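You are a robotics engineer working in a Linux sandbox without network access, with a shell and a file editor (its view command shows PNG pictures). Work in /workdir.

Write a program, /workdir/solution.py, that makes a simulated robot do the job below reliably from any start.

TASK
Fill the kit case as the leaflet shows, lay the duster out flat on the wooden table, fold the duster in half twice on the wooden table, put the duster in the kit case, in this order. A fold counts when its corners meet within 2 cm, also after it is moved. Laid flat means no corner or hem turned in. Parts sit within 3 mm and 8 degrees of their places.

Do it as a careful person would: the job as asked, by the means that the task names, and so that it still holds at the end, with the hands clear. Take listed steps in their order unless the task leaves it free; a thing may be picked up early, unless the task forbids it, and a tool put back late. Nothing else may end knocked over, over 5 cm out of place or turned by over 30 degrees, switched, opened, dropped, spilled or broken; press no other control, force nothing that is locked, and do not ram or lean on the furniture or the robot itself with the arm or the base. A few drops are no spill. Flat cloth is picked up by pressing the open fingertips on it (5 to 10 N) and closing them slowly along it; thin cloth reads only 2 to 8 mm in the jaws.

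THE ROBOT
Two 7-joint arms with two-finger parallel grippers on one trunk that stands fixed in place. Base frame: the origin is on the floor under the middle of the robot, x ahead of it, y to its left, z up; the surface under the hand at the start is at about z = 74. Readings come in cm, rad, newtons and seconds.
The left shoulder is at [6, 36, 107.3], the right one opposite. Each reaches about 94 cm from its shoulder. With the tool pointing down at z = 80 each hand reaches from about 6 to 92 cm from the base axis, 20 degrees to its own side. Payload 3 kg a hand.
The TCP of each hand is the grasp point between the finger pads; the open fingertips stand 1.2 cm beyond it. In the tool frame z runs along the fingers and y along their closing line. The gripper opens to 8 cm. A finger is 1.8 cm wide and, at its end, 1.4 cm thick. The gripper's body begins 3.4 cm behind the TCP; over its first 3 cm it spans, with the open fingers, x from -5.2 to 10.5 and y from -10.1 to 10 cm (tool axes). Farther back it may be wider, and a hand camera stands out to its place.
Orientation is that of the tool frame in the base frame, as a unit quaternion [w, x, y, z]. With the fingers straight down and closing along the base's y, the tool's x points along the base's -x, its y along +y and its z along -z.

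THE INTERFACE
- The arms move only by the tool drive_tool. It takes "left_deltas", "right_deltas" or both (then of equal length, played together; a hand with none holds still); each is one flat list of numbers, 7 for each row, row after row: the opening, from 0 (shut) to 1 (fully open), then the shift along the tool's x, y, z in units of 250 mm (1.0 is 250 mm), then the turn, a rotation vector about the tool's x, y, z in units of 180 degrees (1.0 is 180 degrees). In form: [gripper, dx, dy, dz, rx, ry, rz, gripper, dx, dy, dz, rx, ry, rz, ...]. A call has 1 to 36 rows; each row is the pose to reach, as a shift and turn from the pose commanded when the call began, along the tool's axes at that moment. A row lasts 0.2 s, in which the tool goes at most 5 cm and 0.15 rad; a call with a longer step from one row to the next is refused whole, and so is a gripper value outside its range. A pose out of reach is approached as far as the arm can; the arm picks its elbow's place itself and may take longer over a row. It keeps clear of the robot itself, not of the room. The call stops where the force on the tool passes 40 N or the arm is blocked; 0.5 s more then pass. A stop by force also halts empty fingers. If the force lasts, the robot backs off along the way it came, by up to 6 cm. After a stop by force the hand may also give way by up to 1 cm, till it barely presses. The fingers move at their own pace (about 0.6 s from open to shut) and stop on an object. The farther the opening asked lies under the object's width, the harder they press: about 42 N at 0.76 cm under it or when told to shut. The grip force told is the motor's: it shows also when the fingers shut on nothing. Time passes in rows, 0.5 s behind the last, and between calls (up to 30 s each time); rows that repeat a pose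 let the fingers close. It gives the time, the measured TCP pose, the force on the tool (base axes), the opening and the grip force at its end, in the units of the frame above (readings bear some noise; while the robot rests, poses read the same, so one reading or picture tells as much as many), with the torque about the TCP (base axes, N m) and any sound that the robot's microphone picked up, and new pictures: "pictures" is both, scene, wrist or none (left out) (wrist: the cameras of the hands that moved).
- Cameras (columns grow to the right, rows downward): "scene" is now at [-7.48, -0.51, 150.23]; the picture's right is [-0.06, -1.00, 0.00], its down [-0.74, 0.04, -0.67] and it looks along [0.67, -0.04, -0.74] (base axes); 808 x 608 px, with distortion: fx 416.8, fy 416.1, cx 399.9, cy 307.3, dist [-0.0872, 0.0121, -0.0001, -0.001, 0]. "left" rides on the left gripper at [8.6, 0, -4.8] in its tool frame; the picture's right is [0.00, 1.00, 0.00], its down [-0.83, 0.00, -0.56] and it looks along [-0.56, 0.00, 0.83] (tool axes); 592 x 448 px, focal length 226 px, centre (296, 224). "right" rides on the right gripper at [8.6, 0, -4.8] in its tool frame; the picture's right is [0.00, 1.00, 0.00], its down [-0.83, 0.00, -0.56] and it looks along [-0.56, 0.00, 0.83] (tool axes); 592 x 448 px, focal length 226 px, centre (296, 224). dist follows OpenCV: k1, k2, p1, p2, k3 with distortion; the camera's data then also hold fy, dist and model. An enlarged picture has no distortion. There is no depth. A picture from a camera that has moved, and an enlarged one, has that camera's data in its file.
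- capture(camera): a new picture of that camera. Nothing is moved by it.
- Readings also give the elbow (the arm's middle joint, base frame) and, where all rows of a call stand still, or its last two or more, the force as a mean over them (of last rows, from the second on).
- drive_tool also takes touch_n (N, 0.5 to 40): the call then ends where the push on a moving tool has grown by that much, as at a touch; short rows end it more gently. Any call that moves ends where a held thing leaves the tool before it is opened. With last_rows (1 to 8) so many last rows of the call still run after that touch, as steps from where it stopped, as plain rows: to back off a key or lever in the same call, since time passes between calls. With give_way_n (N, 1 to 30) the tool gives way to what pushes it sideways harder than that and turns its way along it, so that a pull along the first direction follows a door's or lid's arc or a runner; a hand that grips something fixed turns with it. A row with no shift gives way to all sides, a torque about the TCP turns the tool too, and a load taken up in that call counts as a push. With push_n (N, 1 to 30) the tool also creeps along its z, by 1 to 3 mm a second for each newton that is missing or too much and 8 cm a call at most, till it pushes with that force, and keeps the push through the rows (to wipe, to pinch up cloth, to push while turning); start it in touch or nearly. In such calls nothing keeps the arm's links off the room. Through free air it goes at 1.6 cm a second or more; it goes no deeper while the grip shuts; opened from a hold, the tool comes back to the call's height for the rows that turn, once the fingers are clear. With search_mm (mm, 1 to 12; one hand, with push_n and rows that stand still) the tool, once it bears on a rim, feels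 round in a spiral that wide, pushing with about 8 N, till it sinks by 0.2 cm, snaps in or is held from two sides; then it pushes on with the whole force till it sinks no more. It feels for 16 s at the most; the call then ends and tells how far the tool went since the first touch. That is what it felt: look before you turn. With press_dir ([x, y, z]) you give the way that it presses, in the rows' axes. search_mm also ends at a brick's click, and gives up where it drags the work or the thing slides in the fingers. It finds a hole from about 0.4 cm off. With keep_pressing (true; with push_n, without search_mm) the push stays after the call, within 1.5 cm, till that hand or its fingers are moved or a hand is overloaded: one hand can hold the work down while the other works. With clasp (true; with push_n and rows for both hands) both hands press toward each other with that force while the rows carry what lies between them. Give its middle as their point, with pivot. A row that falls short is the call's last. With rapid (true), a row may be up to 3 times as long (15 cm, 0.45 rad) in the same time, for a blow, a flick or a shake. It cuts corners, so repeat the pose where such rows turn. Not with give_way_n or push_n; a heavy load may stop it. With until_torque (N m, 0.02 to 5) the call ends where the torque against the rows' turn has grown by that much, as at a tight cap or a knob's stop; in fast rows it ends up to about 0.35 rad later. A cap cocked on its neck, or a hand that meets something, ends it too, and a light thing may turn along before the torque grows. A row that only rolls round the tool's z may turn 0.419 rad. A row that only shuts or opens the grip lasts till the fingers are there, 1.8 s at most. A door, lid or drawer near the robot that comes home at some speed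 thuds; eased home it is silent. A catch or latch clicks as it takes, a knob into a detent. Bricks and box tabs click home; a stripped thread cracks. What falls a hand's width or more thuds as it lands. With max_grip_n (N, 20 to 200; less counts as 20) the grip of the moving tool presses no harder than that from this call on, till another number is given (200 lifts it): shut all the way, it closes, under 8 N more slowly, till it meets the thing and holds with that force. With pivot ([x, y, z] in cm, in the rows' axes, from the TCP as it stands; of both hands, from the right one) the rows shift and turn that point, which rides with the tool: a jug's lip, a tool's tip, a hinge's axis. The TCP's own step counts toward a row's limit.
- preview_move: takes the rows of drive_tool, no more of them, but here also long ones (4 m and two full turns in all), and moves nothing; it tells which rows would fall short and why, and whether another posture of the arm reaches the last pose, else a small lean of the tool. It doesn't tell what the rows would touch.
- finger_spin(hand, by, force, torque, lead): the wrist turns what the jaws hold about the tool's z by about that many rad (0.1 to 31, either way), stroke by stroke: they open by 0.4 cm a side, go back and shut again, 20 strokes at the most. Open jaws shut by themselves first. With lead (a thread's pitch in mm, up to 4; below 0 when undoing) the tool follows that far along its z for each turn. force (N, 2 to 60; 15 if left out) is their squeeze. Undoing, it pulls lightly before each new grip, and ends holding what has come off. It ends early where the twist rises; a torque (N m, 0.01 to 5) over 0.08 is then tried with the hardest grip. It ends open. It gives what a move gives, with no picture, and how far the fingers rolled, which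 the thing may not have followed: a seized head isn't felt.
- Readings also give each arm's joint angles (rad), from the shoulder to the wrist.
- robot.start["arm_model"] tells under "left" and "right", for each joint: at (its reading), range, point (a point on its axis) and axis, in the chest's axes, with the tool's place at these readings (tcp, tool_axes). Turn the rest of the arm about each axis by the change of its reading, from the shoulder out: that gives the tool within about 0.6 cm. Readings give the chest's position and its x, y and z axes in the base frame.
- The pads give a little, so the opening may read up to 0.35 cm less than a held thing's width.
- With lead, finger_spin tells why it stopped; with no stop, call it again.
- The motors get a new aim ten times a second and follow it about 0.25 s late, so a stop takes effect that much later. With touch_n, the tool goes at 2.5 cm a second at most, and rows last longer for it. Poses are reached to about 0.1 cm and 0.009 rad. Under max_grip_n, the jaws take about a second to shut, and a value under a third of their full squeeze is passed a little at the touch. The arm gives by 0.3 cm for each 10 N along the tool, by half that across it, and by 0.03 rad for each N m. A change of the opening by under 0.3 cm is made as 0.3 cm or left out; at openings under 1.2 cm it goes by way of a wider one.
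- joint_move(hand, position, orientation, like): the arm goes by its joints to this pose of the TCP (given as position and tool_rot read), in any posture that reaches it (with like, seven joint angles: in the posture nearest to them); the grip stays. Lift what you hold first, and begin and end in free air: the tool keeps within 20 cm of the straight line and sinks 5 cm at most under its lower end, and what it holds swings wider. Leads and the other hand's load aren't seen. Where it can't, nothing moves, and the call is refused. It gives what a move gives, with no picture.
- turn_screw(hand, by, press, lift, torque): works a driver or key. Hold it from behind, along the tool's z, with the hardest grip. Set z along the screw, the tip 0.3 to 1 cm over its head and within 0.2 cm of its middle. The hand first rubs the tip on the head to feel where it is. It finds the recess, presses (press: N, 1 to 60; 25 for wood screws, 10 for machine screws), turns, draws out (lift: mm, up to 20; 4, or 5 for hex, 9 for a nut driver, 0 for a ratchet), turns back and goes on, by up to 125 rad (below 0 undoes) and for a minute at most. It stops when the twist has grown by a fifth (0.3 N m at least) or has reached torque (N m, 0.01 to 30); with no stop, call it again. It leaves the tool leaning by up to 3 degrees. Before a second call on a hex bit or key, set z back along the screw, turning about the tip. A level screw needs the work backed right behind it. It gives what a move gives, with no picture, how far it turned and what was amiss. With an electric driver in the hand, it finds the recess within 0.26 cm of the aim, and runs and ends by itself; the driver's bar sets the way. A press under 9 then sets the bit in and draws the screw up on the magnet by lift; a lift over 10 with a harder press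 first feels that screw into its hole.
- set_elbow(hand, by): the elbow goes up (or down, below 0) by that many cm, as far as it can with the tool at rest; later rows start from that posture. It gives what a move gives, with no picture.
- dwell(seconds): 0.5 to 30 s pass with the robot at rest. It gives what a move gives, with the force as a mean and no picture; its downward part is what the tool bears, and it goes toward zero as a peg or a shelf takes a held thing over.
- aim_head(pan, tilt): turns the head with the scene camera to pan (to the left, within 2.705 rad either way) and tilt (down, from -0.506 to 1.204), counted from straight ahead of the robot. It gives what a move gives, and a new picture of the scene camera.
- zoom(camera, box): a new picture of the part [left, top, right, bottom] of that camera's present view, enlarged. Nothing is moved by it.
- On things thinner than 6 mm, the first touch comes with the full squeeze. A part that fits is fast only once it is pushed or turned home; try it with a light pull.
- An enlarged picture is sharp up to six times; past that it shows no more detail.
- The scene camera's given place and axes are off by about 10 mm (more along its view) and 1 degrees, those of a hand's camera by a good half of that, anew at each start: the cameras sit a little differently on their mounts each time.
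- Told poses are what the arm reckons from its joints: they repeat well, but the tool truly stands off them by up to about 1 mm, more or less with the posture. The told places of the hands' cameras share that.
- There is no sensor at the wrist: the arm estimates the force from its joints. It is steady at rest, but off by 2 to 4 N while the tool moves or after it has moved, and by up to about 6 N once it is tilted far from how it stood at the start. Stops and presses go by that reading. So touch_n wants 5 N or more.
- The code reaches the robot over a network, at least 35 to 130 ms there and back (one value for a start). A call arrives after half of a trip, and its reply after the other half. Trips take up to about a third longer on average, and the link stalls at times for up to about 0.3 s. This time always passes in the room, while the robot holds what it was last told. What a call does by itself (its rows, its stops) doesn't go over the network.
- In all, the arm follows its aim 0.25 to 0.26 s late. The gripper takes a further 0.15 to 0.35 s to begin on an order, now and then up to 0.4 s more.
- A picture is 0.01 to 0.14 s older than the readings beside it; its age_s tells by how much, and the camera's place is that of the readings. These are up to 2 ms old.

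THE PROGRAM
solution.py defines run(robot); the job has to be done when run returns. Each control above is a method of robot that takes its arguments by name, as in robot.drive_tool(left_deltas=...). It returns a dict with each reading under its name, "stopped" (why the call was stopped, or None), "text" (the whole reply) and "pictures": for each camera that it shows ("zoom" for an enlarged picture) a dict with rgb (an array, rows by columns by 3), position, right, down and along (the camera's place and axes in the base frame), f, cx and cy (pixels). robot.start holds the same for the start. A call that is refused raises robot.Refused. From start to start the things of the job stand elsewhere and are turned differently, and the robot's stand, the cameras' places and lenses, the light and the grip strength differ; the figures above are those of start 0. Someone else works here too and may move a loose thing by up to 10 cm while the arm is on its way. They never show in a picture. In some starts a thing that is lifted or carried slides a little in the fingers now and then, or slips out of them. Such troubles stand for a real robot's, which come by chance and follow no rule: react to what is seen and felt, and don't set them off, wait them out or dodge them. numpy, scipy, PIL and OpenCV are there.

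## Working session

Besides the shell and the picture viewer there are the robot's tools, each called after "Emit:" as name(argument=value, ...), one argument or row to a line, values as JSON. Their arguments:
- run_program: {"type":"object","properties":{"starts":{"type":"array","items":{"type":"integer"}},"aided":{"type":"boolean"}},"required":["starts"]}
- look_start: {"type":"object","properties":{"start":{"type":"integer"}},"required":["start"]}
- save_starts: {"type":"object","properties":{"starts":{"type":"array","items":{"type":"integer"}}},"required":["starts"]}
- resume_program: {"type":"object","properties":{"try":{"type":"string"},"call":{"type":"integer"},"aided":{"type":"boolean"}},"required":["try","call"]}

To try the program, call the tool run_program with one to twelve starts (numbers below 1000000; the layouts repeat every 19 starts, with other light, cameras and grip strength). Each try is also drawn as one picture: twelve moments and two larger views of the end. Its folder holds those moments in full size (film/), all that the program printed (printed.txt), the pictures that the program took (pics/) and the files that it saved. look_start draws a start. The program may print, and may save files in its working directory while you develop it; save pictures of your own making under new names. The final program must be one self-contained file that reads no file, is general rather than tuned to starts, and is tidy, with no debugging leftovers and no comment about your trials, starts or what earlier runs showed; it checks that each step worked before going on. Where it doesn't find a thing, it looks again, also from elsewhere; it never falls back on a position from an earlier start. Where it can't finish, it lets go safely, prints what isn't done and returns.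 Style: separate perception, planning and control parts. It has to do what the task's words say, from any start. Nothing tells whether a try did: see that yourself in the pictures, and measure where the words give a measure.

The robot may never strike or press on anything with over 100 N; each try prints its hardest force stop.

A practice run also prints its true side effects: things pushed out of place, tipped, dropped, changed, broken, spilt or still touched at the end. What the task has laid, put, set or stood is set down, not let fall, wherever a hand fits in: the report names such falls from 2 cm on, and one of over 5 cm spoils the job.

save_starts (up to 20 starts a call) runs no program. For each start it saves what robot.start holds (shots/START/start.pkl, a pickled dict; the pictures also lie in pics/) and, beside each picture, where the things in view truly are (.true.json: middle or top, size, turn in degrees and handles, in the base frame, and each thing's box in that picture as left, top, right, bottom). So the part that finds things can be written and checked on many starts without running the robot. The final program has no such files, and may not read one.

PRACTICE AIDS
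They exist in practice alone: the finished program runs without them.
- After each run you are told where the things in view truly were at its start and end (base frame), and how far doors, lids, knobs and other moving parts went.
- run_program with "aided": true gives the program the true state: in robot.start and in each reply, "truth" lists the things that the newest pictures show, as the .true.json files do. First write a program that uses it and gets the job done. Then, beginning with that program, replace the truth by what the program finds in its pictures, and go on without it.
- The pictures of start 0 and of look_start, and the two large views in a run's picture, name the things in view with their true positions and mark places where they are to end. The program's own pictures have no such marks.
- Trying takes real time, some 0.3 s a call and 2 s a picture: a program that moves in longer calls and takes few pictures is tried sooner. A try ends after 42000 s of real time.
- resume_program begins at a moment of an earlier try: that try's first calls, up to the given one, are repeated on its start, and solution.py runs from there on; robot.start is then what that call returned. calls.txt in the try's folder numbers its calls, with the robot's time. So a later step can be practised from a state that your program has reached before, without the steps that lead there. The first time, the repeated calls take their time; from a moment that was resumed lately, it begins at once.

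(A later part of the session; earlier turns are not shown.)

```bash
cd /workdir && cat src/a_geometry.py src/g_room.py src/k_arms.py
```

```text
"""Fill the cleaning kit, lay the duster flat, fold it twice and put it in the case.

Lengths are in cm, angles in degrees, and places in the robot's base frame.
The file has four parts: geometry, perception, planning and control.
"""
import contextlib
import copy
import itertools

import cv2
import numpy as np
from scipy import ndimage, optimize, spatial
from scipy.spatial.transform import Rotation

# =====================================================================================
# Geometry
# =====================================================================================

TABLE_Z = 74.0
FINGERTIP = 1.2                      # the fingertips' reach beyond the TCP
HANDS = ("left", "right")
SIDE = {"left": 1.0, "right": -1.0}
UP = np.array([0.0, 0.0, 1.0])


def unit(v):
    v = np.asarray(v, float)
    return v / max(np.linalg.norm(v), 1e-9)


def dist(a, b):
    return float(np.linalg.norm(np.asarray(a, float) - np.asarray(b, float)))


def at(point, z):
    """The point with the same x and y at height z."""
    return np.array([point[0], point[1], z], float)


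def bearing(v):
    return float(np.degrees(np.arctan2(v[1], v[0])))


def heading(angle):
    return np.array([np.cos(np.radians(angle)), np.sin(np.radians(angle))])


def perp(v):
    return np.array([-v[1], v[0]], float)


def wrap(angle, period=360.0):
    return (angle + period / 2) % period - period / 2


def about(axis, angle):
    return Rotation.from_rotvec(unit(axis) * np.radians(angle)).as_matrix()


def turn_between(a, b):
    return Rotation.from_matrix(a.T @ b).as_rotvec()


def continued(before, turn):
    """The rotation vector `turn`, told the long way round if that goes on from `before`."""
    return min(turn, turn - 2 * np.pi * unit(turn), key=lambda other: dist(other, before))


class Pose:
    """The place and attitude of a tool.

    With no pitch and roll the fingers point down and the hand's camera looks toward the
    bearing `yaw`; the fingers close across that bearing. A positive pitch leans the hand
    away from its camera's side, and roll leans it along its closing line.
    """
    DOWN = np.diag([-1.0, 1.0, -1.0])

    def __init__(self, position, yaw=0.0, pitch=0.0, roll=0.0):
        self.position = np.array(position, float)
        self.angles = np.array([yaw, pitch, roll], float)
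        self.yaw = float(yaw)
        self.axes = Rotation.from_euler("ZYX", self.angles, degrees=True).as_matrix() @ self.DOWN

    @staticmethod
    def from_axes(position, axes):
        return Pose(position, *Rotation.from_matrix(axes @ Pose.DOWN).as_euler("ZYX", degrees=True))

    @staticmethod
    def read(reply, hand):
        w, x, y, z = reply[hand + "_tool_rot"]
        return Pose.from_axes(reply[hand + "_position"], Rotation.from_quat([x, y, z, w]).as_matrix())

    def moved_to(self, position):
        return Pose(position, *self.angles)

    def shifted(self, shift):
        return self.moved_to(self.position + shift)

    def raised_to(self, z):
        return self.moved_to(at(self.position, z))

    def turned(self, axis, angle):
        return Pose.from_axes(self.position, about(axis, angle) @ self.axes)

    def toward(self, other, share):
        return Pose(self.position + (other.position - self.position) * share,
                    *(self.angles + (other.angles - self.angles) * share))

    def place(self, local):
        return self.position + np.asarray(local, float) @ self.axes.T


# =====================================================================================
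# Planning
# =====================================================================================
# A step is a dict that gives a pose for one hand or for both.

SHOULDER = {hand: np.array([6.0, 36.0 * SIDE[hand], 107.3]) for hand in HANDS}
WRIST_MIDDLE = {"left": -50.0, "right": 45.0}    # the middle of each wrist's range of yaw
FULL_OPENING = 8.0
SILL_DEPTH, SILL_HEIGHTS = 2.8, (99.4, 103.6)


def box_points(low, high, spacing=1.2):
    """Points all over the faces of a box."""
    ticks = [np.linspace(a, b, int(np.ceil((b - a) / spacing)) + 1) for a, b in zip(low, high)]
    points = np.stack(np.meshgrid(*ticks), -1).reshape(-1, 3)
    return points[np.any((points == low) | (points == high), axis=1)]


HAND_BODY = np.vstack([
    box_points((-2.3, -10.2, -5.0), (2.3, 10.2, -3.4)),
    box_points((-3.2, -10.2, -10.2), (3.2, 10.2, -5.0)),
    box_points((-2.6, -10.2, -15.0), (2.6, 10.2, -10.2), 2.4),
    box_points((-5.2, -2.0, -8.6), (-2.0, 2.0, -4.4)),
    box_points((3.0, -1.7, -7.6), (11.0, 1.7, -3.4)),
    [[5 * np.cos(a), 5 * np.sin(a), z] for a in np.arange(0, 6.2, 0.4) for z in range(-26, -10, 3)]])
FINGER = np.vstack([box_points((-0.9, 0.0, -1.0), (0.9, 1.4, FINGERTIP), 0.5),
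                    box_points((-1.05, 0.6, -3.4), (1.05, 2.5, -1.0), 0.6)])


def finger_points(opening):
    finger = FINGER + [0, opening / 2, 0]
    return np.vstack([finger, finger * [1, -1, 1]])


def resting(pose, opening, z):
    """The pose, raised or lowered so that the fingers reach down to z."""
    return pose.shifted(UP * (z - pose.place(finger_points(opening))[:, 2].min()))


def wrist_turn(hand, pose):
    """The pose's yaw, counted from the middle of the wrist's range."""
    return wrap(pose.yaw - bearing(pose.position - SHOULDER[hand]) - WRIST_MIDDLE[hand])


def unwound(hand, pose):
    """The same pose, its yaw told as the wrist reaches it."""
    middle = bearing(pose.position - SHOULDER[hand]) + WRIST_MIDDLE[hand]
    return Pose(pose.position, middle + wrist_turn(hand, pose), *pose.angles[1:])


def arm_stretch(hand, pose):
    """The distance from the shoulder to the wrist: 20 with the arm folded, 72 with it straight."""
    x, y, z = (pose.place([0, 0, -20.7]) - SHOULDER[hand]) @ pose.axes
    return float(np.hypot(np.hypot(x, y) - 8.8, z))


def reaches(hand, pose):
    return 23 < arm_stretch(hand, pose) < 70.5 and abs(wrist_turn(hand, pose)) < 152


def pulled_into_reach(hand, pose):
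    """The pose, shifted toward the shoulder as far as the arm needs."""
    back = at(unit((SHOULDER[hand] - pose.position)[:2]), 0)
    while arm_stretch(hand, pose) > 69 and dist(pose.position[:2], SHOULDER[hand][:2]) > 40:
        pose = pose.shifted(back)
    return pose


def leaned_into_reach(hand, pose):
    """The pose, leaning toward the shoulder or away from it as far as the arm needs."""
    axis = np.cross(UP, SHOULDER[hand] - pose.position) * np.sign(arm_stretch(hand, pose) - 45)
    for lean in range(0, 37, 2):
        leaned = pose.turned(axis, lean)
        if 24.5 < arm_stretch(hand, leaned) < 69:
            break
    return leaned


def interpolated(start, steps, length, turn):
    """Steps from `start` on that are at most `length` cm and `turn` degrees apart."""
    fine = []
    for step in steps:
        legs = {hand: (unwound(hand, start[hand]), unwound(hand, step.get(hand, start[hand])))
                for hand in start}
        count = 1 + int(max(max(dist(a.position, b.position) / length,
                                (0.3 * np.abs(a.angles - b.angles).sum()
                                 + 0.7 * dist(a.angles, b.angles)) / turn) for a, b in legs.values()))
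        fine += [{hand: a.toward(b, (k + 1) / count) for hand, (a, b) in legs.items()}
                 for k in range(count)]
        start = fine[-1]
    return fine


class Solid:
    """A convex obstacle, given by points on its faces and their outward normals."""

    def __init__(self, faces):
        self.normals = np.array([unit(normal) for _, normal in faces])
        self.offsets = np.array([point @ unit(normal) for point, normal in faces])

    @staticmethod
    def box(middle, half, axes):
        return Solid([(middle + sign * axes[:, k] * half[k], sign * axes[:, k])
                      for k in range(3) for sign in (-1, 1)])

    def distance(self, points):
        return float((points @ self.normals.T - self.offsets).max(1).min())


class Post:
    """An upright cylinder as an obstacle."""

    def __init__(self, place, radius, top):
        self.place, self.radius, self.top = np.array(place[:2], float), radius, top

    def distance(self, points):
        out = np.linalg.norm(points[:, :2] - self.place, axis=1) - self.radius
        return float(np.maximum(out, points[:, 2] - self.top).min())


def fixtures(table):
    """The leaflet, and the wall with its window sill that runs along the table's right edge."""
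    right, left = (at(end, TABLE_Z) for end in table.leaflet)
    along = unit(left - right)
    back = np.cross(along, UP)
    face = -back * np.cos(np.radians(LEAFLET_LEAN)) + UP * np.sin(np.radians(LEAFLET_LEAN))
    leaflet = Solid([(right, face), (right, -along), (left, along),
                     (right + back * LEAFLET_DEPTH, back), (right + UP * LEAFLET_HEIGHT, UP)])
    wall = Solid([(np.array([0, table.right, 0]), [0, 1, 0])])
    sill = Solid([(np.array([0, table.right + SILL_DEPTH, 0]), [0, 1, 0]),
                  (UP * SILL_HEIGHTS[0], -UP), (UP * SILL_HEIGHTS[1], UP)])
    return [leaflet, wall, sill]


def case_solids(case):
    """The case's three free walls and its rack."""
    (x, y), rim = CASE_HALF - 0.2, RIM_Z - TABLE_Z
    boxes = [((-x, 0), (0.3, y, rim)), ((0, y), (x, 0.3, rim)), ((0, -y), (x, 0.3, rim)),
             ((RACK_LOW + RACK_HIGH) / 2, (*(RACK_HIGH - RACK_LOW) / 2 + 0.4, RACK_Z - TABLE_Z))]
    return [Solid.box(case.place(middle, TABLE_Z), half, about(UP, case.yaw)) for middle, half in boxes]


def clearance(obstacles, pose, opening):
    """How near a hand comes to the obstacles, or its body to the table."""
    body = pose.place(HAND_BODY)
    points = np.vstack([body, pose.place(finger_points(opening))])
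    return min([body[:, 2].min() - TABLE_Z] + [obstacle.distance(points) for obstacle in obstacles])


def arm_line(hand, pose):
    """Points along the forearm and the wrist, with the elbow up."""
    shoulder, top = SHOULDER[hand], pose.place([0, 0, -20.7])
    inward = (shoulder - top) @ pose.axes
    wrist = top + pose.axes[:, :2] @ unit(inward[:2]) * 8.8
    way, length = unit(wrist - shoulder), min(dist(wrist, shoulder), 71.9)
    along = (32.7 ** 2 - 39.3 ** 2 + length ** 2) / (2 * length)
    elbow = shoulder + way * along + unit(UP - way * way[2]) * np.sqrt(max(32.7 ** 2 - along ** 2, 0))
    return np.vstack([np.linspace(elbow, wrist, 12), np.linspace(wrist, top, 3),
                      pose.place([[0, 0, z] for z in (-25, -15)])])


def arms_gap(step):
    """The room left between the two arms."""
    lines = [arm_line(hand, step[hand]) for hand in HANDS]
    left, right = (step[hand].place(HAND_BODY[::3]) for hand in HANDS)
    return float(min(spatial.distance.cdist(*lines).min() - 13,
                     spatial.distance.cdist(left, right).min() - 0.5,
                     spatial.distance.cdist(left, lines[1]).min() - 7,
                     spatial.distance.cdist(right, lines[0]).min() - 7))


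def is_free(obstacles, step, opening=0.0):
    """Whether the hands reach a step, clear of the room and of each other."""
    return (all(reaches(hand, pose) and clearance(obstacles, pose, opening) > 0.5
                for hand, pose in step.items()) and (len(step) < 2 or arms_gap(step) > 1.0))


# =====================================================================================
# Control
# =====================================================================================

class Unfinished(Exception):
    """A part of the job can't be done."""


class Arms:
    """Moves the hands through steps in the base frame and keeps the latest readings."""
    ROWS, ROW_TURN = 36, 7.2

    def __init__(self, robot):
        self.robot = robot
        self.readings = dict(robot.start)
        self.opening = {hand: self.width(hand) for hand in HANDS}
        self.obstacles = []
        self.stopped = None

    def pose(self, hand):
        return unwound(hand, Pose.read(self.readings, hand))

    def poses(self, hands=HANDS):
        return {hand: self.pose(hand) for hand in hands}

    def width(self, hand):
        return self.readings[hand + "_gripper_width"]

    def force(self, hand):
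        return np.array(self.readings[hand + "_ft_force"])

    def is_at(self, step):
        return all(dist(self.pose(hand).position, pose.position) < 1.2
                   and np.linalg.norm(turn_between(self.pose(hand).axes, pose.axes)) < 0.06
                   for hand, pose in step.items())

    def deltas(self, rows, openings):
        """The robot's form of steps, each with an opening for every hand."""
        deltas = {}
        for hand, now in self.poses(rows[0]).items():
            turn, deltas[hand + "_deltas"] = np.zeros(3), []
            for row, opening in zip(rows, openings):
                turn = continued(turn, turn_between(now.axes, row[hand].axes))
                deltas[hand + "_deltas"] += map(float, (
                    np.clip(opening[hand] / FULL_OPENING, 0, 1),
                    *(row[hand].position - now.position) @ now.axes / 25, *turn / np.pi))
        return deltas

    def send(self, rows, openings, **options):
        """Drives through short steps in one call; True unless it is stopped."""
        self.readings.update(self.robot.drive_tool(pictures="none", **self.deltas(rows, openings), **options))
        self.opening.update(openings[-1])
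        self.stopped = self.readings["stopped"]
        return not self.stopped

    def move(self, *steps, pace=4.5, opening=None, **options):
        """Takes the hands through steps, `pace` cm a row; True if they arrive.

        The jaws go to `opening`, which may be a dict with a value for each hand.
        """
        hands = [hand for hand in HANDS if any(hand in step for step in steps)]
        for hand in hands:
            self.lift_elbow(hand)
        grip = {hand: self.opening[hand] if opening is None else opening for hand in hands}
        if isinstance(opening, dict):
            grip = {hand: opening[hand] for hand in hands}
        rows = interpolated(self.poses(hands), steps, pace, self.ROW_TURN)
        batches = (rows[first:first + self.ROWS] for first in range(0, len(rows), self.ROWS))
        return all(self.send(batch, [grip] * len(batch), **options) and self.is_at(batch[-1])
                   for batch in batches)

    def can_follow(self, steps):
        """Whether the way through these steps is clear of the room, and the robot can take it."""
        samples = interpolated(self.poses(), steps, 3.0, 10.0)[1:]
        moving = {hand for step in steps for hand in step}
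        if any(arms_gap(step) < 0.5 or min(clearance(self.obstacles, step[hand], 0.0) for hand in moving) < 0.2
               for step in samples):
            return False
        rows = interpolated(self.poses(), steps, 40.0, 70.0)[:self.ROWS]
        try:
            reply = self.robot.preview_move(**self.deltas(rows, [self.opening] * len(rows)))
        except self.robot.Refused:
            return False
        return "fall short" not in reply["text"]

    def travel(self, goal, onward=(), opening=None):
        """Takes hands through free air to a step, one first if need be, provided they can go onward."""
        routes = [[goal]] + [[{hand: goal[hand]}, goal] for hand in goal if len(goal) > 1]
        route = next((route for route in routes if self.can_follow([*route, *onward])), None)
        return route is not None and self.move(*route, opening=opening)

    def lift_elbow(self, hand):
        """Brings an elbow back up that has wandered aside, so that it stays clear of the room."""
        pose = self.pose(hand)
        aside = perp(unit((pose.place([0, 0, -20.7]) - SHOULDER[hand])[:2]))
        if pose.position[2] > 81 and abs((self.readings[hand + "_elbow"] - SHOULDER[hand])[:2] @ aside) > 9:
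            with contextlib.suppress(self.robot.Refused):
                self.readings.update(self.robot.set_elbow(hand=hand, by=20))

    def untangle(self, hand, pose):
        """Takes an arm by its joints to a pose, with the elbow up and the wrist unwound."""
        azimuth = np.radians(bearing(pose.position - SHOULDER[hand])) * -SIDE[hand]
        roll = azimuth + np.radians(unwound(hand, pose).yaw) * SIDE[hand]
        x, y, z, w = Rotation.from_matrix(pose.axes).as_quat()
        with contextlib.suppress(self.robot.Refused):
            self.readings.update(self.robot.joint_move(
                hand=hand, position=pose.position.tolist(), orientation=[w, x, y, z],
                like=[azimuth, -0.5, 0.0, 2.5, 0.0, 1.1, roll]))

    def jaws(self, hands, opening, rows=1, **options):
        """Opens or shuts the fingers, evenly over so many rows."""
        return self.send([self.poses(hands)] * rows,
                         [{hand: self.opening[hand] + (opening - self.opening[hand]) * (k + 1) / rows
                           for hand in hands} for k in range(rows)], **options)

    def shift(self, hands, shift, **options):
        return self.move({hand: self.pose(hand).shifted(shift) for hand in hands}, **options)

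    def rise(self, hands, z, **options):
        """Lifts those hands straight up that are lower than z."""
        low = {hand: leaned_into_reach(hand, pose.raised_to(z)) for hand, pose in self.poses(hands).items()
               if pose.position[2] < z - 0.5}
        return not low or self.move(low, **options)


class Eyes:
    """Takes pictures with the hands' cameras, corrected for their mounts and colour casts."""

    def __init__(self, robot):
        self.robot = robot
        self.mount = {hand: np.zeros(6) for hand in HANDS}
        self.gains = {}

    def corrected(self, hand, data):
        picture = Picture.read(data).remounted(self.mount[hand])
        return picture.tinted(self.gains.setdefault(hand, wood_gains(picture)))

    def look(self, hand):
        return self.corrected(hand, self.robot.capture(camera=hand)["pictures"][hand])

    def enlarge(self, hand, picture, points, margin):
        """An enlarged picture of the points and their surroundings, which the present `picture` shows."""
        around = np.vstack([points + at(heading(angle) * margin * 1.4, 0) for angle in range(45, 360, 90)])
        return self.corrected(hand, self.robot.zoom(camera=hand, box=picture.box_round(around))["pictures"]["zoom"])
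```

```bash
cd /workdir && cat src/i_plan_kit.py src/m_place.py src/n_kit.py
```

```text
EXIT = 9.5                           # how far a part is lifted, to clear the others


def part_solid(part):
    if part.kind.round and part.tilt < 10:
        return Post(part.foot, part.kind.half[0], part.foot[2] + part.kind.height)
    return Solid.box(part.middle, [*part.kind.half, part.kind.height / 2], part.axes)


def climb(table, pose, up):
    """Poses that lead up from a pose, and away from the wall as far as the window sill needs."""
    poses = []
    for height in np.linspace(0, up, max(int(np.ceil(up / 3.2)), 1) + 1)[1:]:
        _, y, z = pose.shifted(UP * height).place(HAND_BODY).T
        nearest = y[z > SILL_HEIGHTS[0] - 1].min(initial=np.inf)
        poses.append(pose.shifted([0, max(table.right + SILL_DEPTH + 1 - nearest, 0), height]))
    return poses


class Transfer:
    """A plan to take a part with the hand at `grasp`, and to bring it to `goal`."""
    MARGIN = 1.8                     # how much wider than the part the fingers come down on it

    def __init__(self, part, grasp, goal=None, in_socket=False):
        self.part, self.grasp, self.goal, self.in_socket = part, grasp, goal, in_socket
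        self.width = part.width(grasp.axes[:, 1])
        self.opening = min(self.width + self.MARGIN, FULL_OPENING)

    def corrected(self, part):
        """The same plan for the part where it really is."""
        return Transfer(part, self.part.bring(self.grasp, part), self.goal, self.in_socket)


class KitPlanner:
    """Works out how the right hand takes a part and brings it to its socket."""
    PITCHES = (0, -8, -15, -22, -30, -38, 10, 20, 32, 44)
    ROOMY = 1.6                      # more clearance than this is of no further use

    def __init__(self, table, case, loose, seated):
        self.table, self.case, self.loose = table, case, loose
        self.parts = loose + [self.seat(kind) for kind in seated]

    def seat(self, kind, turn=0.0):
        """The part as it stands in its socket."""
        return Part(kind, self.case.socket(kind.name, SOCKET_Z), about(UP, self.case.yaw + turn))

    def obstacles(self, kind=None):
        return fixtures(self.table) + case_solids(self.case) + [
            part_solid(part) for part in self.parts if part.kind is not kind]

    def cost(self, obstacles, pose, opening):
        """How awkward it is to come down to a pose; infinite if the hand doesn't fit."""
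        if not (reaches("right", pose) and reaches("right", pose.shifted(UP * EXIT))):
            return np.inf
        room = min(clearance(obstacles, pose, opening), self.ROOMY)
        for higher in climb(self.table, pose, EXIT) if room > 0.25 else ():
            _, aside, up = higher.position - pose.position
            room = min(room, clearance(obstacles, higher, opening), 0.9 + up / 4 - aside)
        return np.inf if room < 0.25 else (3 * (self.ROOMY - room) ** 2 + (wrist_turn("right", pose) / 150) ** 4
                                           + max(arm_stretch("right", pose) - 66, 0) / 3)

    def allows(self, plan):
        return self.cost(self.obstacles(plan.part.kind), plan.grasp, plan.opening) < np.inf

    def grasp_choices(self, part):
        """For each way of holding the part, (cost, pose) of the grasps that give it."""
        kind, yaw = part.kind, bearing(part.axes[:, 0])
        far = dist(part.foot[:2], SHOULDER["right"][:2]) > 74
        for pitch, height in itertools.product(self.PITCHES, kind.grips):
            site, cost = part.place([0, 0, height]), abs(pitch) / 25 + (height - kind.grips[0]) / 3
            lean = np.radians(pitch)
            if part.tilt > 45:
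                for way in (part.axes[:, 2], -part.axes[:, 2]):
                    pose = Pose(site, bearing(way), pitch)
                    lowest = resting(pose, 0.0, self.case.floor(site) + 0.2)
                    yield [(cost, pose.raised_to(max(site[2], lowest.position[2])))]
            elif (kind.height - height) * np.cos(lean) + 0.8 * abs(np.sin(lean)) > 3.05:
                continue
            elif kind.round:
                yield [(cost + abs(roll) / 4, Pose(site, turn, pitch, roll))
                       for turn in range(0, 360, 15) for roll in ((0, -9, 9) if far else (0,))]
            else:
                for (more, skew), flip in itertools.product(((0, 90), (0.5, 0), (2, 72), (2, 108)), (0, 180)):
                    yield [(cost + more, Pose(site, yaw + skew + flip, pitch))]

    def grasps(self, part):
        """(cost, pose) of the best grasp for each way in which the hand can hold the part."""
        obstacles = self.obstacles(part.kind)
        best = (min(((cost + self.cost(obstacles, pose, Transfer(part, pose).opening), pose)
                     for cost, pose in choices), key=lambda choice: choice[0])
                for choices in self.grasp_choices(part))
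        return [(cost, pose) for cost, pose in best if cost < np.inf]

    def best_transfer(self, part, grasps, in_socket):
        """(cost, plan) of the least awkward transfer to the part's socket, or else to a spare spot."""
        kind, rated = part.kind, []
        obstacles, turns = self.obstacles(kind), range(0, 360, 30 if kind.round else 180)
        goals = [self.seat(kind, turn) for turn in turns]
        if not in_socket:
            spots = [self.case.place([x, CASE_HALF[1] + y], TABLE_Z) for x, y in ((0, 9), (-7, 9), (0, 15), (-7, 17))]
            goals = [goal.shifted(spot - goal.foot) for goal in goals for spot in spots
                     if all(dist(spot[:2], other.middle[:2]) > 7 for other in self.loose if other.kind is not kind)]
        for (cost, grasp), goal in itertools.product(grasps, goals):
            plan = Transfer(part, grasp, goal, in_socket)
            put = part.gripped(grasp).bring(grasp, goal)
            swing = abs(wrist_turn("right", put) - wrist_turn("right", grasp))
            rated.append((cost + self.cost(obstacles, put, plan.width + 0.8) + swing / 400, plan))
        return min((choice for choice in rated if choice[0] < np.inf), key=lambda choice: choice[0],
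                   default=(np.inf, None))

    def transfer(self, part):
        """The plan that brings the part to its socket, or else to a spot where it is easier to take."""
        grasps = self.grasps(part)
        cost, plan = self.best_transfer(part, grasps, True)
        other_cost, other = self.best_transfer(part, grasps, False) if cost > 5 else (np.inf, None)
        return other if other_cost + 3 < cost else plan

    def make_way_for(self, part):
        """The plan that takes the nearest neighbour of a part that is hemmed in to a spare spot, or None."""
        neighbours = cheapest((dist(other.middle, part.middle), other) for other in self.loose if other is not part)
        return next(filter(None, (self.best_transfer(other, self.grasps(other), False)[1]
                                  for other in neighbours if dist(other.middle, part.middle) < 16)), None)


class Workplace:
    """The robot at its table: surveys it, and takes the hands about it."""
    LOOKOUTS = ((40, -34), (52, -18), (50, -48))
    RACK_VIEWS = {"right": ((-4, 2, 94, 0, 10), (-6, -2, 100, 70, 10), (-6, 3, 100, -80, 10)),
                  "left": ((-12, 20, 104, -30, 0), (-8, 24, 108, -90, 0), (-6, 24, 104, -140, 0))}
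    CASE_VIEWS = ((6, -6, -90), (-3, -11, 0), (16, -6, -60), (-3, 16, 0), (-12, 0, -90))

    def __init__(self, robot):
        self.arms, self.eyes = Arms(robot), Eyes(robot)
        self.case = self.table = None

    # ---- getting about

    def park(self, hand):
        """A pose in which a hand is out of the other's way and view."""
        if hand == "left":
            return Pose((34, 42, 112))
        return Pose((28, -42 if self.case is None else self.case.middle[1] - 13, 114))

    def make_room_for(self, hand):
        other = HANDS[1 - HANDS.index(hand)]
        if not self.arms.is_at({other: self.park(other)}):
            self.go({other: self.park(other)})

    def go(self, goal, onward=(), opening=None):
        """Takes hands to a step by a free way: directly, from above, or from their parking places."""
        arms = self.arms
        over = {hand: leaned_into_reach(hand, pose.raised_to(max(pose.position[2], 104)))
                for hand, pose in goal.items()}
        arms.rise(goal, min(88, *(pose.position[2] for pose in goal.values())))
        if arms.travel(goal, onward, opening):
            return True
        for retreat in (False, True):
            arms.rise(goal, 104)
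            for hand in goal if retreat else ():
                arms.travel({hand: self.park(hand)})
                arms.untangle(hand, self.park(hand))
            if arms.travel(over, [goal, *onward], opening) and arms.move(goal):
                return True
        return False

    def approach(self, step, opening, height=84):
        """Takes open hands down on a step from above."""
        above, near = ({hand: pose.raised_to(z(pose)) for hand, pose in step.items()}
                       for z in (lambda pose: height, lambda pose: pose.position[2] + 2.5))
        return (self.go(above, [step], opening) and self.arms.move(near, pace=3.0)
                and self.arms.move(step, pace=1.3))

    def hop(self, goal, opening=None):
        """Takes the right hand over the things on the table to a pose; True if it arrives."""
        start, middle = self.arms.pose("right"), self.case.place([-3, -4])
        for height in (94, 104):
            up, down = ([leaned_into_reach("right", higher) for higher in climb(
                self.table, pose, height - pose.position[2]) if pose.position[2] < height] for pose in (start, goal))
            leaving, coming = (leaned_into_reach("right", pose.moved_to(at(middle, height))) for pose in (start, goal))
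            for detour in ([], [leaving], [coming], [leaving, coming]):
                steps = [{"right": pose} for pose in (*up, *detour, *down[::-1], goal)]
                if self.arms.can_follow(steps):
                    return self.arms.move(*steps, opening=opening)
        return False

    # ---- surveying

    def case_views(self):
        """Pictures of the case and its surroundings, from one side after another."""
        for x, y, yaw in self.CASE_VIEWS:
            if self.hop(pulled_into_reach("right", Pose(self.case.place([x, y], 109), yaw, 5)), FULL_OPENING):
                yield self.eyes.look("right")

    def remeasure_case(self, picture, empty):
        """Takes up the place of the case from a picture; False if that doesn't show it."""
        rough, match = match_outline(picture.above_fingers(), self.case)
        case = match > 0.55 and refine_case(self.eyes.enlarge("right", picture, rough.rack_corners(), 1.0), rough, empty)
        self.case = case or self.case
        return bool(case)

    def find_case(self):
        for x, y in self.LOOKOUTS:
            self.go({"left": self.park("left"), "right": Pose((x, y, 114))})
            case, match = match_rack(self.eyes.look("right"), (x - 5, y - 41), (x + 60, y + 34),
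                                     0.25, range(-30, 31, 5))
            if match > 0.7:
                return case
        raise Unfinished("the kit case can't be found")

    def overview(self):
        """Pictures of the whole table from both hands."""
        x, y = self.case.middle
        self.go({"left": Pose((x - 3, y + 45, 116), 0, 5),
                 "right": pulled_into_reach("right", Pose((x, y + 3, 112), 0, 10))})
        return {hand: self.eyes.look(hand) for hand in HANDS}

    def rack_views(self, hand):
        """Traced pictures of the empty rack from several sides."""
        views = []
        self.make_room_for(hand)
        for x, y, z, yaw, pitch in self.RACK_VIEWS[hand]:
            pose = Pose(self.case.place([ROW_X + x, y], z), yaw, pitch)
            self.arms.move({hand: pulled_into_reach(hand, pose)})
            views.append(self.rack_view(hand, self.eyes.look(hand)))
        return views

    def rack_view(self, hand, picture):
        picture = self.eyes.enlarge(hand, picture, self.case.rack_corners(), 2.0)
        return picture, trace_rack(picture, self.case)

    def survey(self):
        """Finds the case and the table, and how the cameras sit on the hands."""
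        for _ in range(3):
            self.eyes.mount = {hand: np.zeros(6) for hand in HANDS}
            self.case = self.find_case()
            overview = self.overview()
            views = {"right": [self.rack_view("right", overview["right"])] + self.rack_views("right"),
                     "left": self.rack_views("left")}
            views = {hand: [view for view in views[hand] if view[1]] for hand in HANDS}
            if len(views["right"]) < 3 or len(views["left"]) < 2:
                continue
            right, self.case, misfit = calibrate(views["right"], self.case)
            left, _, other_misfit = calibrate(views["left"], self.case, fixed=True)
            self.eyes.mount = {"left": left, "right": right}
            self.table = Table([overview[hand].remounted(self.eyes.mount[hand]) for hand in HANDS])
            if self.table.found and max(misfit, other_misfit) < 0.04:
                self.arms.obstacles = fixtures(self.table) + case_solids(self.case)
                return
        raise Unfinished("the table and the case can't be measured")


class KitWork:
    """Stands the parts in their sockets, in the order of the leaflet's steps."""
    GRIP_FORCE = 25
    FOUND, SURE = 0.4, 0.58          # matches from which a part is looked at closely, and no longer sought

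    def __init__(self, place):
        self.place, self.arms, self.eyes, self.table = place, place.arms, place.eyes, place.table
        self.loose, self.seated = {}, []
        self.grip = None             # the part in the hand and the hand's pose, when it was taken

    def planner(self, kind=None):
        """A planner for the table as it was last seen; the arm keeps clear of all but the part of this kind."""
        planner = KitPlanner(self.table, self.place.case, list(self.loose.values()), self.seated)
        self.arms.obstacles = planner.obstacles(kind)
        return planner

    def empty_sockets(self):
        return [kind.name for kind in KINDS if kind not in self.seated]

    # ---- looking

    def find_parts(self, thorough):
        """Looks from one side after another till the case and the loose parts are found."""
        best = {kind: (None, self.FOUND) for kind in KINDS if kind not in self.seated}
        measured = False
        for picture in self.place.case_views():
            measured = measured or self.place.remeasure_case(picture, self.empty_sockets())
            for kind, lying in itertools.product(best, (False, True)):
                if best[kind][1] < self.SURE or thorough:
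                    found = find_part(picture.above_fingers(), kind, self.table, self.place.case, lying)
                    best[kind] = max(best[kind], found, key=lambda pair: pair[1])
            if measured and not thorough and all(match > self.SURE for _, match in best.values()):
                break
        if not measured:
            raise Unfinished("the kit case can't be found again")
        self.loose = {kind: part for kind, (part, _) in best.items() if part}

    def look_closely(self, expected):
        """The part as an enlarged picture shows it near where it is expected, and its match."""
        return find_near(self.eyes.enlarge("right", self.eyes.look("right"), expected.corners(), 1.5), expected)

    def aim(self, plan):
        """Takes the open hand above the part; returns the plan corrected by a close look, or None."""
        for _ in range(3):
            if not (plan and self.place.hop(climb(self.table, plan.grasp, EXIT)[-1], plan.opening)):
                break
            part, match = self.look_closely(plan.part)
            if match < self.SURE:
                break
            self.loose[part.kind] = part
            planner = self.planner(part.kind)
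            if planner.allows(plan.corrected(part)):
                return plan.corrected(part)
            plan = planner.best_transfer(part, planner.grasps(part), plan.in_socket)[1]
        return None

    # ---- taking and letting go

    def follow(self, poses, **options):
        return self.arms.move(*({"right": pose} for pose in poses), **options)

    def held(self):
        """The part in the hand, where it should be now."""
        part, pose = self.grip
        return part.carried(pose, self.arms.pose("right"))

    def holds(self):
        return self.arms.opening["right"] == 0 and self.arms.width("right") > 1.0

    def withdraw(self):
        return self.follow(climb(self.table, self.arms.pose("right"), EXIT), pace=1.6)

    def take(self, plan):
        """Comes down on the part, grips it and lifts it clear of the others; True if the hand holds it."""
        arms, way = self.arms, climb(self.table, plan.grasp, EXIT)[::-1]
        if self.follow(way, pace=2.0) and self.follow([plan.grasp], pace=0.5, touch_n=8):
            arms.jaws(["right"], 0.0, max_grip_n=self.GRIP_FORCE)
            if abs(arms.width("right") - plan.width) < 0.5:
                self.grip = plan.part.gripped(arms.pose("right")), arms.pose("right")
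                self.withdraw()
                return self.holds()
            arms.jaws(["right"], plan.opening)
        self.withdraw()
        return False

    def let_go(self):
        self.arms.jaws(["right"], min(self.arms.width("right") + 0.9, FULL_OPENING))
        self.grip = None
        self.withdraw()

    # ---- putting down

    def hover(self, goal):
        """Brings the held part above its goal; True if it is still in the hand there."""
        return self.place.hop(self.held().bring(self.arms.pose("right"), goal).shifted(UP * 7.1)) and self.holds()

    def lower(self, goal, floor):
        """Lowers the held part toward its goal, from a little above `floor` on by touch."""
        put = self.held().bring(self.arms.pose("right"), goal)
        self.follow([put.shifted(UP * (floor + 2.2 - goal.foot[2]))], pace=1.5)
        self.follow([put.shifted(UP * -0.6)], pace=0.25, touch_n=6)

    def push(self, force, **options):
        now = self.arms.poses(["right"])
        self.arms.send([now] * 6, [{"right": 0.0}] * 6, push_n=force, press_dir=(-UP @ now["right"].axes).tolist(),
                       **options)

    def insert(self, goal):
        """Puts the held part in its socket, and pushes it home; False if it doesn't go in."""
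        planner, empty = self.planner(goal.kind), self.empty_sockets()
        if not self.hover(goal):
            return False
        picture = self.eyes.enlarge("right", self.eyes.look("right"), self.place.case.rack_corners(), 0.8)
        case = refine_case(picture, self.place.case, empty)
        if not case or dist(case.middle, self.place.case.middle) > 0.8:
            return False
        self.place.case = case
        goal = self.planner(goal.kind).seat(goal.kind, bearing(goal.axes[:, 0]) - planner.case.yaw)
        self.lower(goal, RACK_Z)
        if self.held().foot[2] > RACK_Z - 0.2:
            self.push(8, search_mm=4)
        for force in (12, 30):
            if SOCKET_Z + 0.12 < self.held().foot[2] < RACK_Z - 0.2:
                self.push(force)
        if self.held().foot[2] > RACK_Z - 0.7:
            self.withdraw()
            return False
        self.let_go()
        return self.press_home(goal)

    def press_home(self, part):
        """Feels for the top of a part in its socket, and presses on it if it stands proud; True if it is home."""
        arms = self.arms
        home = Pose(part.place([0, 0, part.kind.height + FINGERTIP]), arms.pose("right").yaw)
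        if self.look_closely(part)[1] < 0.3 or not self.follow([home.shifted(UP * 3.2)], pace=2.0, opening=0.0):
            return False
        self.follow([home.shifted(UP * -0.5)], pace=0.25, touch_n=6)
        for force in (15, 30):
            if arms.pose("right").position[2] > home.position[2] + 0.2:
                self.push(force)
        proud = arms.pose("right").position[2] - home.position[2]
        self.withdraw()
        return abs(proud) < 0.3

    def set_down(self, goal):
        """Stands the held part on the table."""
        if self.hover(goal):
            self.lower(goal, TABLE_Z)
            self.let_go()

    def set_aside(self):
        """Stands the held part on a spare spot."""
        planner = self.planner(self.held().kind)
        plan = planner.best_transfer(self.held(), [(0.0, self.arms.pose("right"))], False)[1]
        if plan:
            self.set_down(plan.goal)

    # ---- the whole

    def fit(self, kind):
        """Gets one part into its socket."""
        thorough = False
        for _ in range(8):
            self.planner()
            self.find_parts(thorough)
            part, planner = self.loose.get(kind), self.planner()
            plan = self.aim(planner.transfer(part) or planner.make_way_for(part)) if part else None
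            thorough = not plan
            if not (plan and self.take(plan)):
                continue
            if not plan.in_socket:
                self.set_down(plan.goal)
            elif self.insert(plan.goal):
                self.seated.append(kind)
                del self.loose[kind]
                return
            if self.holds():
                self.set_aside()
            if self.holds():
                break
        raise Unfinished(f"the {kind.name} is not in its socket")

    def run(self):
        self.place.make_room_for("right")
        for kind in KINDS:
            self.fit(kind)
```

```bash
cd /workdir && cat src/f_parts.py dev/kit.py dev/k2.py
```

```text
class Kind:
    """A part of the kit: its size, the heights at which it may be taken, and its bands of colour.

    A band is (colour, lower height, upper height, half width); the part is sought by the first.
    """

    def __init__(self, name, half, height, grips, bands):
        self.name, self.half, self.height, self.grips, self.bands = name, np.array(half), height, grips, bands
        self.round = half[0] == half[1]

    def section(self, half_width):
        """Points round a band, and the outward normals there."""
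        if self.round:
            normals = np.array([at(heading(angle), 0) for angle in range(0, 360, 12)])
            return normals * half_width, normals
        normals = np.repeat([at(heading(angle), 0) for angle in range(0, 360, 90)], 7, axis=0)
        along = np.cross(UP, normals) * np.tile(np.linspace(-0.97, 0.97, 7), 4)[:, None]
        return (normals + along) * [half_width, self.half[1], 0], normals


# In the order of the leaflet's steps.
KINDS = [Kind("bottle", (1.55, 1.55), 8.6, (5.8, 6.2),
              [("red", 6.65, 8.45, 0.87), ("red", 4.8, 5.8, 1.55), ("white", 0.0, 4.8, 1.55)]),
         Kind("tube", (1.2, 1.2), 8.6, (6.0, 7.4),
              [("green", 5.25, 8.4, 1.22), ("white", 0.55, 5.25, 1.2), ("green", 0.0, 0.55, 1.2)]),
         Kind("tin", (1.85, 1.85), 5.6, (4.4, 5.0),
              [("yellow", 3.05, 5.6, 1.87), ("white", 0.65, 3.05, 1.85), ("yellow", 0.0, 0.65, 1.85)]),
         Kind("brush", (0.95, 0.95), 7.6, (4.7, 5.2),
              [("black", 0.0, 4.75, 0.92), (None, 5.75, 7.15, 0.88)]),
         Kind("cartridge", (2.9, 0.85), 6.6, (4.6, 5.7),
              [("orange", 0.1, 6.4, 2.9)])]


class Part:
    """A part, with the place of its foot and its axes; the last of them runs from its foot to its top."""

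    def __init__(self, kind, foot, axes):
        self.kind, self.foot, self.axes = kind, np.array(foot, float), axes
        self.tilt = float(np.degrees(np.arccos(np.clip(axes[2, 2], -1, 1))))
        self.middle = self.place([0, 0, kind.height / 2])

    def place(self, local):
        return self.foot + np.asarray(local, float) @ self.axes.T

    def corners(self):
        (x, y), height = self.kind.half, self.kind.height
        return self.place(list(itertools.product((-x, x), (-y, y), (0, height))))

    def width(self, way):
        return 2 * self.kind.half[0] if self.kind.round else float(np.ptp(self.corners() @ way))

    def shifted(self, shift):
        return Part(self.kind, self.foot + shift, self.axes)

    def turned(self, turn, pivot):
        return Part(self.kind, pivot + turn @ (self.foot - pivot), turn @ self.axes)

    def gripped(self, pose):
        """The part as it lies along the pads when the hand has closed on it."""
        closing, axis = pose.axes[:, 1], self.axes[:, 2]
        return self.turned(about(np.cross(closing, axis), np.degrees(np.arcsin(closing @ axis))), pose.position)

    def carried(self, before, after):
        """The part after the hand that holds it has gone from one pose to another."""
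        return self.turned(after.axes @ before.axes.T, before.position).shifted(after.position - before.position)

    def bring(self, pose, goal):
        """The pose to which the hand that holds the part must go to bring it to `goal`."""
        turn = goal.axes @ self.axes.T
        return Pose.from_axes(goal.foot + turn @ (pose.position - self.foot), turn @ pose.axes)

    def edges(self, eye):
        """For each band, points on its outline as seen from `eye` and normals that point out of it."""
        eye, outlines = (eye - self.foot) @ self.axes, []
        for _, low, high, half_width in self.kind.bands:
            ring, out = self.kind.section(half_width)
            facing = ((eye - ring) * out).sum(1) / np.linalg.norm((eye - ring)[:, :2], axis=1)
            pieces = []
            for z, way, is_end in ((low, -1, low < 0.2), (high, 1, high > self.kind.height - 0.5)):
                far = is_end and (eye[2] - z) * way > 0
                shown = facing < 0.1 if far else facing > 0.15
                pieces.append((ring[shown] + UP * z, np.cross(UP, out[shown]), out[shown] if far else way * UP))
            heights = np.outer(np.arange(low + 0.35, high - 0.2, 0.45), UP)
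            aside = unit(np.cross(UP, eye))
            if self.kind.round:
                toward = min(half_width / np.linalg.norm(eye[:2]), 0.9)
                ring = half_width * (np.outer([-1, 1], aside) * np.sqrt(1 - toward ** 2) + at(unit(eye[:2]), 0) * toward)
            angles = ring @ aside / ((eye - ring)[:, :2] @ unit(eye[:2]))
            pieces += [(ring[angles.argmin()] + heights, UP, -aside), (ring[angles.argmax()] + heights, UP, aside)]
            points, tangents, outward = (np.vstack([np.broadcast_to(piece[k], piece[0].shape) for piece in pieces])
                                         for k in range(3))
            normals = np.cross(tangents, points - eye)
            normals *= (np.sign((normals * outward).sum(1)) / np.linalg.norm(normals, axis=1))[:, None]
            outlines.append((self.place(points), normals @ self.axes.T))
        return outlines


# For each colour: its hues in glare and in shade, and how far off a hue no longer counts.
COLOURS = {"red": ((0.8, -0.14), (1.4, -0.1), 0.35), "green": ((-0.3, -0.33), (-0.8, -0.7), 0.4),
           "yellow": ((0.23, -0.8), (0.27, -2.5), 0.38), "orange": ((0.54, -0.42), (0.78, -1.1), 0.28),
           "white": ((0.04, -0.1), (0.11, -0.17), 0.22)}


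def likeness(rgb, colour):
    """How like a colour the pixels are, from 0 to 1."""
    if colour == "black":
        return np.clip(np.log(70 / (brightness(rgb) + 1)) / 0.8, 0, 1)
    pale, deep, reach = (np.float32(value) for value in COLOURS[colour])
    off, way = hues(rgb) - pale, deep - pale
    off -= np.clip(off @ way / (way @ way), 0, 1)[..., None] * way
    return np.clip(1.2 * (1 - np.linalg.norm(off, axis=-1) / reach), 0, 1)


def colour_match(picture, part, shifts):
    """For each shift of the part, how well the edges of its bands part their colours from others."""
    steps = []
    for (colour, low, high, _), (points, normals) in zip(part.kind.bands, part.edges(picture.position)):
        if colour and high - low > 1:
            inside, outside = (picture.project(points + normals * out + shifts[:, None]) for out in (-0.28, 0.3))
            steps.append((likeness(picture.sample(inside), colour) - likeness(picture.sample(outside), colour))
                         * picture.shows(outside))
    return np.hstack(steps).mean(1)


def best_match(picture, parts, shifts):
    """The part that matches the picture best after one of the shifts, and its match."""
    matches = np.array([colour_match(picture, part, shifts) for part in parts])
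    which, shift = np.unravel_index(matches.argmax(), matches.shape)
    return parts[which].shifted(shifts[shift]), float(matches.max())


def grid(step, *spans):
    """All sums of multiples of `step` along the spans, which reach both ways."""
    lines = [np.outer(np.arange(-int(length / step), int(length / step) + 1) * step, unit(span))
             for span in spans for length in [np.linalg.norm(span)]]
    return np.array([sum(shifts) for shifts in itertools.product(*lines)])


def fit_part(picture, part, leeway, frame=np.eye(3)):
    """The part, moved so that its edges fit the picture, and the share of them that do.

    `leeway` tells how far it may be off along (cm) and about (degrees) each axis of `frame`.
    """
    for reach in (0.4, 0.25, 0.15):
        points, normals = (np.vstack(arrays) for arrays in zip(*part.edges(picture.position)))
        pixels, across, scale, strength = trace_edges(picture, picture.rgb, points, normals, reach, signed=False)
        weight, pivot = np.clip(strength / 8, 0, 1), part.middle

        def motion(q):
            return Rotation.from_rotvec(frame @ (q * leeway)[3:], degrees=True).as_matrix(), frame @ (q * leeway)[:3]

        def misfit(q):
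            turn, shift = motion(q)
            return ((picture.project(pivot + (points - pivot) @ turn.T + shift) - pixels) * across).sum(1) / scale

        q = optimize.least_squares(lambda q: np.r_[misfit(q) * weight / (reach / 4), q], np.zeros(6), loss="cauchy").x
        part = part.turned(motion(q)[0], pivot).shifted(motion(q)[1])
    return part, float(np.mean((np.abs(misfit(q)) < 0.08) * (weight > 0.3)))


def attitudes(kind, lying):
    """The part at the origin, in the attitudes in which it may rest there."""
    if not lying:
        return [Part(kind, np.zeros(3), about(UP, yaw)) for yaw in range(0, 1 if kind.round else 180, 10)]
    parts = [Part(kind, np.zeros(3), about(UP, yaw) @ about([1, 0, 0], 90)) for yaw in range(0, 360, 12)]
    return [part.shifted(UP * kind.half[1] - part.place([0, 0, np.mean(kind.bands[0][1:3])])) for part in parts]


def find_near(picture, expected, reach=1.5):
    """The part on its floor within `reach` cm of where it is expected, and how well it matches."""
    turns = (0,) if expected.kind.round and expected.tilt < 45 else range(-15, 16, 5)
    part, match = best_match(picture, [expected.turned(about(UP, turn), expected.middle) for turn in turns],
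                             grid(0.2, (reach, 0, 0), (0, reach, 0)))
    return fit_part(picture, part, [0.5, 0.5, 0.01, 0.01, 0.01, 8])[0], match


def find_part(picture, kind, table, case, lying=False):
    """The best match for a part that stands or lies on the table or in the tray, and how good it is."""
    colour, low, high, half_width = kind.bands[0]
    z = TABLE_Z + (kind.half[1] if lying else (low + high) / 2)
    plan = Plan(picture, (table.front, table.right), (table.back, table.left), z, 0.3)
    like = np.float32(likeness(plan.rgb, colour) * (plan.seen & ~table.hidden(picture.position, plan.places, z)))
    if colour == "black":            # the case's walls and sockets are as dark
        local = np.abs(case.local(plan.places) - TRAY_MIDDLE)
        in_tray = np.all(local < TRAY_HALF - 1.5, axis=-1)
        like[np.all(np.abs(case.local(plan.places)) < CASE_HALF + 0.8, axis=-1) & ~in_tray] = 0
    blobs = cv2.GaussianBlur(like, (0, 0), max(2.2, 1.2 * half_width)) - cv2.GaussianBlur(like, (0, 0), 12)
    peaks = (blobs == ndimage.maximum_filter(blobs, 13)) & (blobs > 0.025)
    found = [(None, 0.0)]
    for place in plan.places[peaks][np.argsort(-blobs[peaks])[:6]]:
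        parts = [part.shifted(at(place, case.floor(place))) for part in attitudes(kind, lying)]
        found.append(best_match(picture, parts, grid(0.3, (2.7, 0, 0), (0, 2.7, 0))))
    part, match = max(found, key=lambda pair: pair[1])
    return find_near(picture, part, 0.3) if part else (None, 0.0)
NAMES = dict(bottle='contact fluid bottle', tube='swab tube', tin='polish tin', brush='dust brush', cartridge='cleaning cartridge')
SHOTS = []
def told(kind):
    t = TRUTH.get(NAMES[kind.name]); return t and (t['centre'], t['yaw'], t['tilt'])
def off(part):
    t = TRUTH.get(NAMES[part.kind.name]); return t and ((part.middle - t['centre']).round(2).tolist(), t['tilt'], 0 if part.kind.round else round(wrap(bearing(part.axes[:, 0]) - t['yaw'], 180), 1))
def shot(tag, kind, picture, arms, **more):
    SHOTS.append(dict(tag=tag, kind=kind and kind.name, picture=raw(picture), pose=(arms.pose('right').position, arms.pose('right').axes), width=arms.width('right'), truth=copy.deepcopy(TRUTH), call=arms.robot.n, **more))
class LoggedPlace(Workplace):
    def case_views(s):
        for p in super().case_views(): shot('over', None, p, s.arms); yield p
    def remeasure_case(s, picture, empty):
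        ok = super().remeasure_case(picture, empty); t = TRUTH.get('kit case'); log('CASE', ok, s.case.middle, round(s.case.yaw, 1), t and (t['centre'], t['yaw'] + 90)); return ok
    def hop(s, goal, opening=None):
        ok = super().hop(goal, opening)
        if not ok: log('HOPFAIL', goal.position, goal.angles, s.arms.stopped)
        return ok
class LoggedKit(KitWork):
    def find_parts(s, thorough):
        n = len(SHOTS); super().find_parts(thorough); log('PARTS', len(SHOTS) - n, 'views', 't', s.arms.readings['time'], 'call', s.arms.robot.n, {k.name: (p.foot[:2].round(1).tolist(), round(p.tilt), off(p)) for k, p in s.loose.items()})
    def look_closely(s, expected):
        pic = s.eyes.enlarge("right", s.eyes.look("right"), expected.corners(), 1.5); part, match = find_near(pic, expected)
        shot('close', expected.kind, pic, s.arms, expect=(expected.foot, expected.axes)); log('CLOSE', expected.kind.name, round(match, 2), 'moved', (part.foot - expected.foot).round(2), 'err', off(part)); return part, match
    def aim(s, plan):
        log('PLAN', plan and (plan.part.kind.name, plan.grasp.position.round(1).tolist(), plan.grasp.angles.round().tolist(), plan.part.bring(plan.grasp, plan.goal).angles.round().tolist(), plan.in_socket)); return super().aim(plan)
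    def snap(s, tag):
        if not s.grip: return
        h = s.held(); shot(tag, h.kind, s.eyes.look('right'), s.arms, expect=(h.foot, h.axes)); log(tag.upper(), h.kind.name, s.arms.width('right'), off(h))
    def take(s, plan):
        ok = super().take(plan); log('TAKE', ok, plan.part.kind.name, s.arms.width('right'), round(plan.width, 2)); TRUTH and s.snap('lifted'); return ok
    def hover(s, goal):
        ok = super().hover(goal); TRUTH and s.snap('held'); return ok
    def lower(s, goal, floor):
        super().lower(goal, floor); log('DOWN', goal.kind.name, (s.held().foot - goal.foot).round(2), s.arms.force('right'))
    def push(s, force, **o):
        super().push(force, **o); log('PUSH', force, o, s.held().foot.round(2) if s.grip else s.arms.pose('right').position, s.arms.force('right'))
    def insert(s, goal):
        ok = super().insert(goal); log('INSERT', ok, goal.kind.name, s.place.case.socket(goal.kind.name)[:2], told(goal.kind)); return ok
    def set_aside(s):
        log('ASIDE'); return super().set_aside()
def keep_shots(place):
    keep('shots', dict(shots=SHOTS, table=vars(place.table), case=(*place.case.middle, place.case.yaw), mount=place.eyes.mount))
def run(robot):
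    robot = Spy(robot)
    try:
        place = LoggedPlace(robot); place.survey(); log('SURVEY', robot.time); LoggedKit(place).run(); print('done', robot.time)
        for p in place.case_views(): place.remeasure_case(p, []); break
    except Unfinished as e: print('unfinished', e)
    except Exception: log(traceback.format_exc()); print('crashed')
    keep_shots(place)
```

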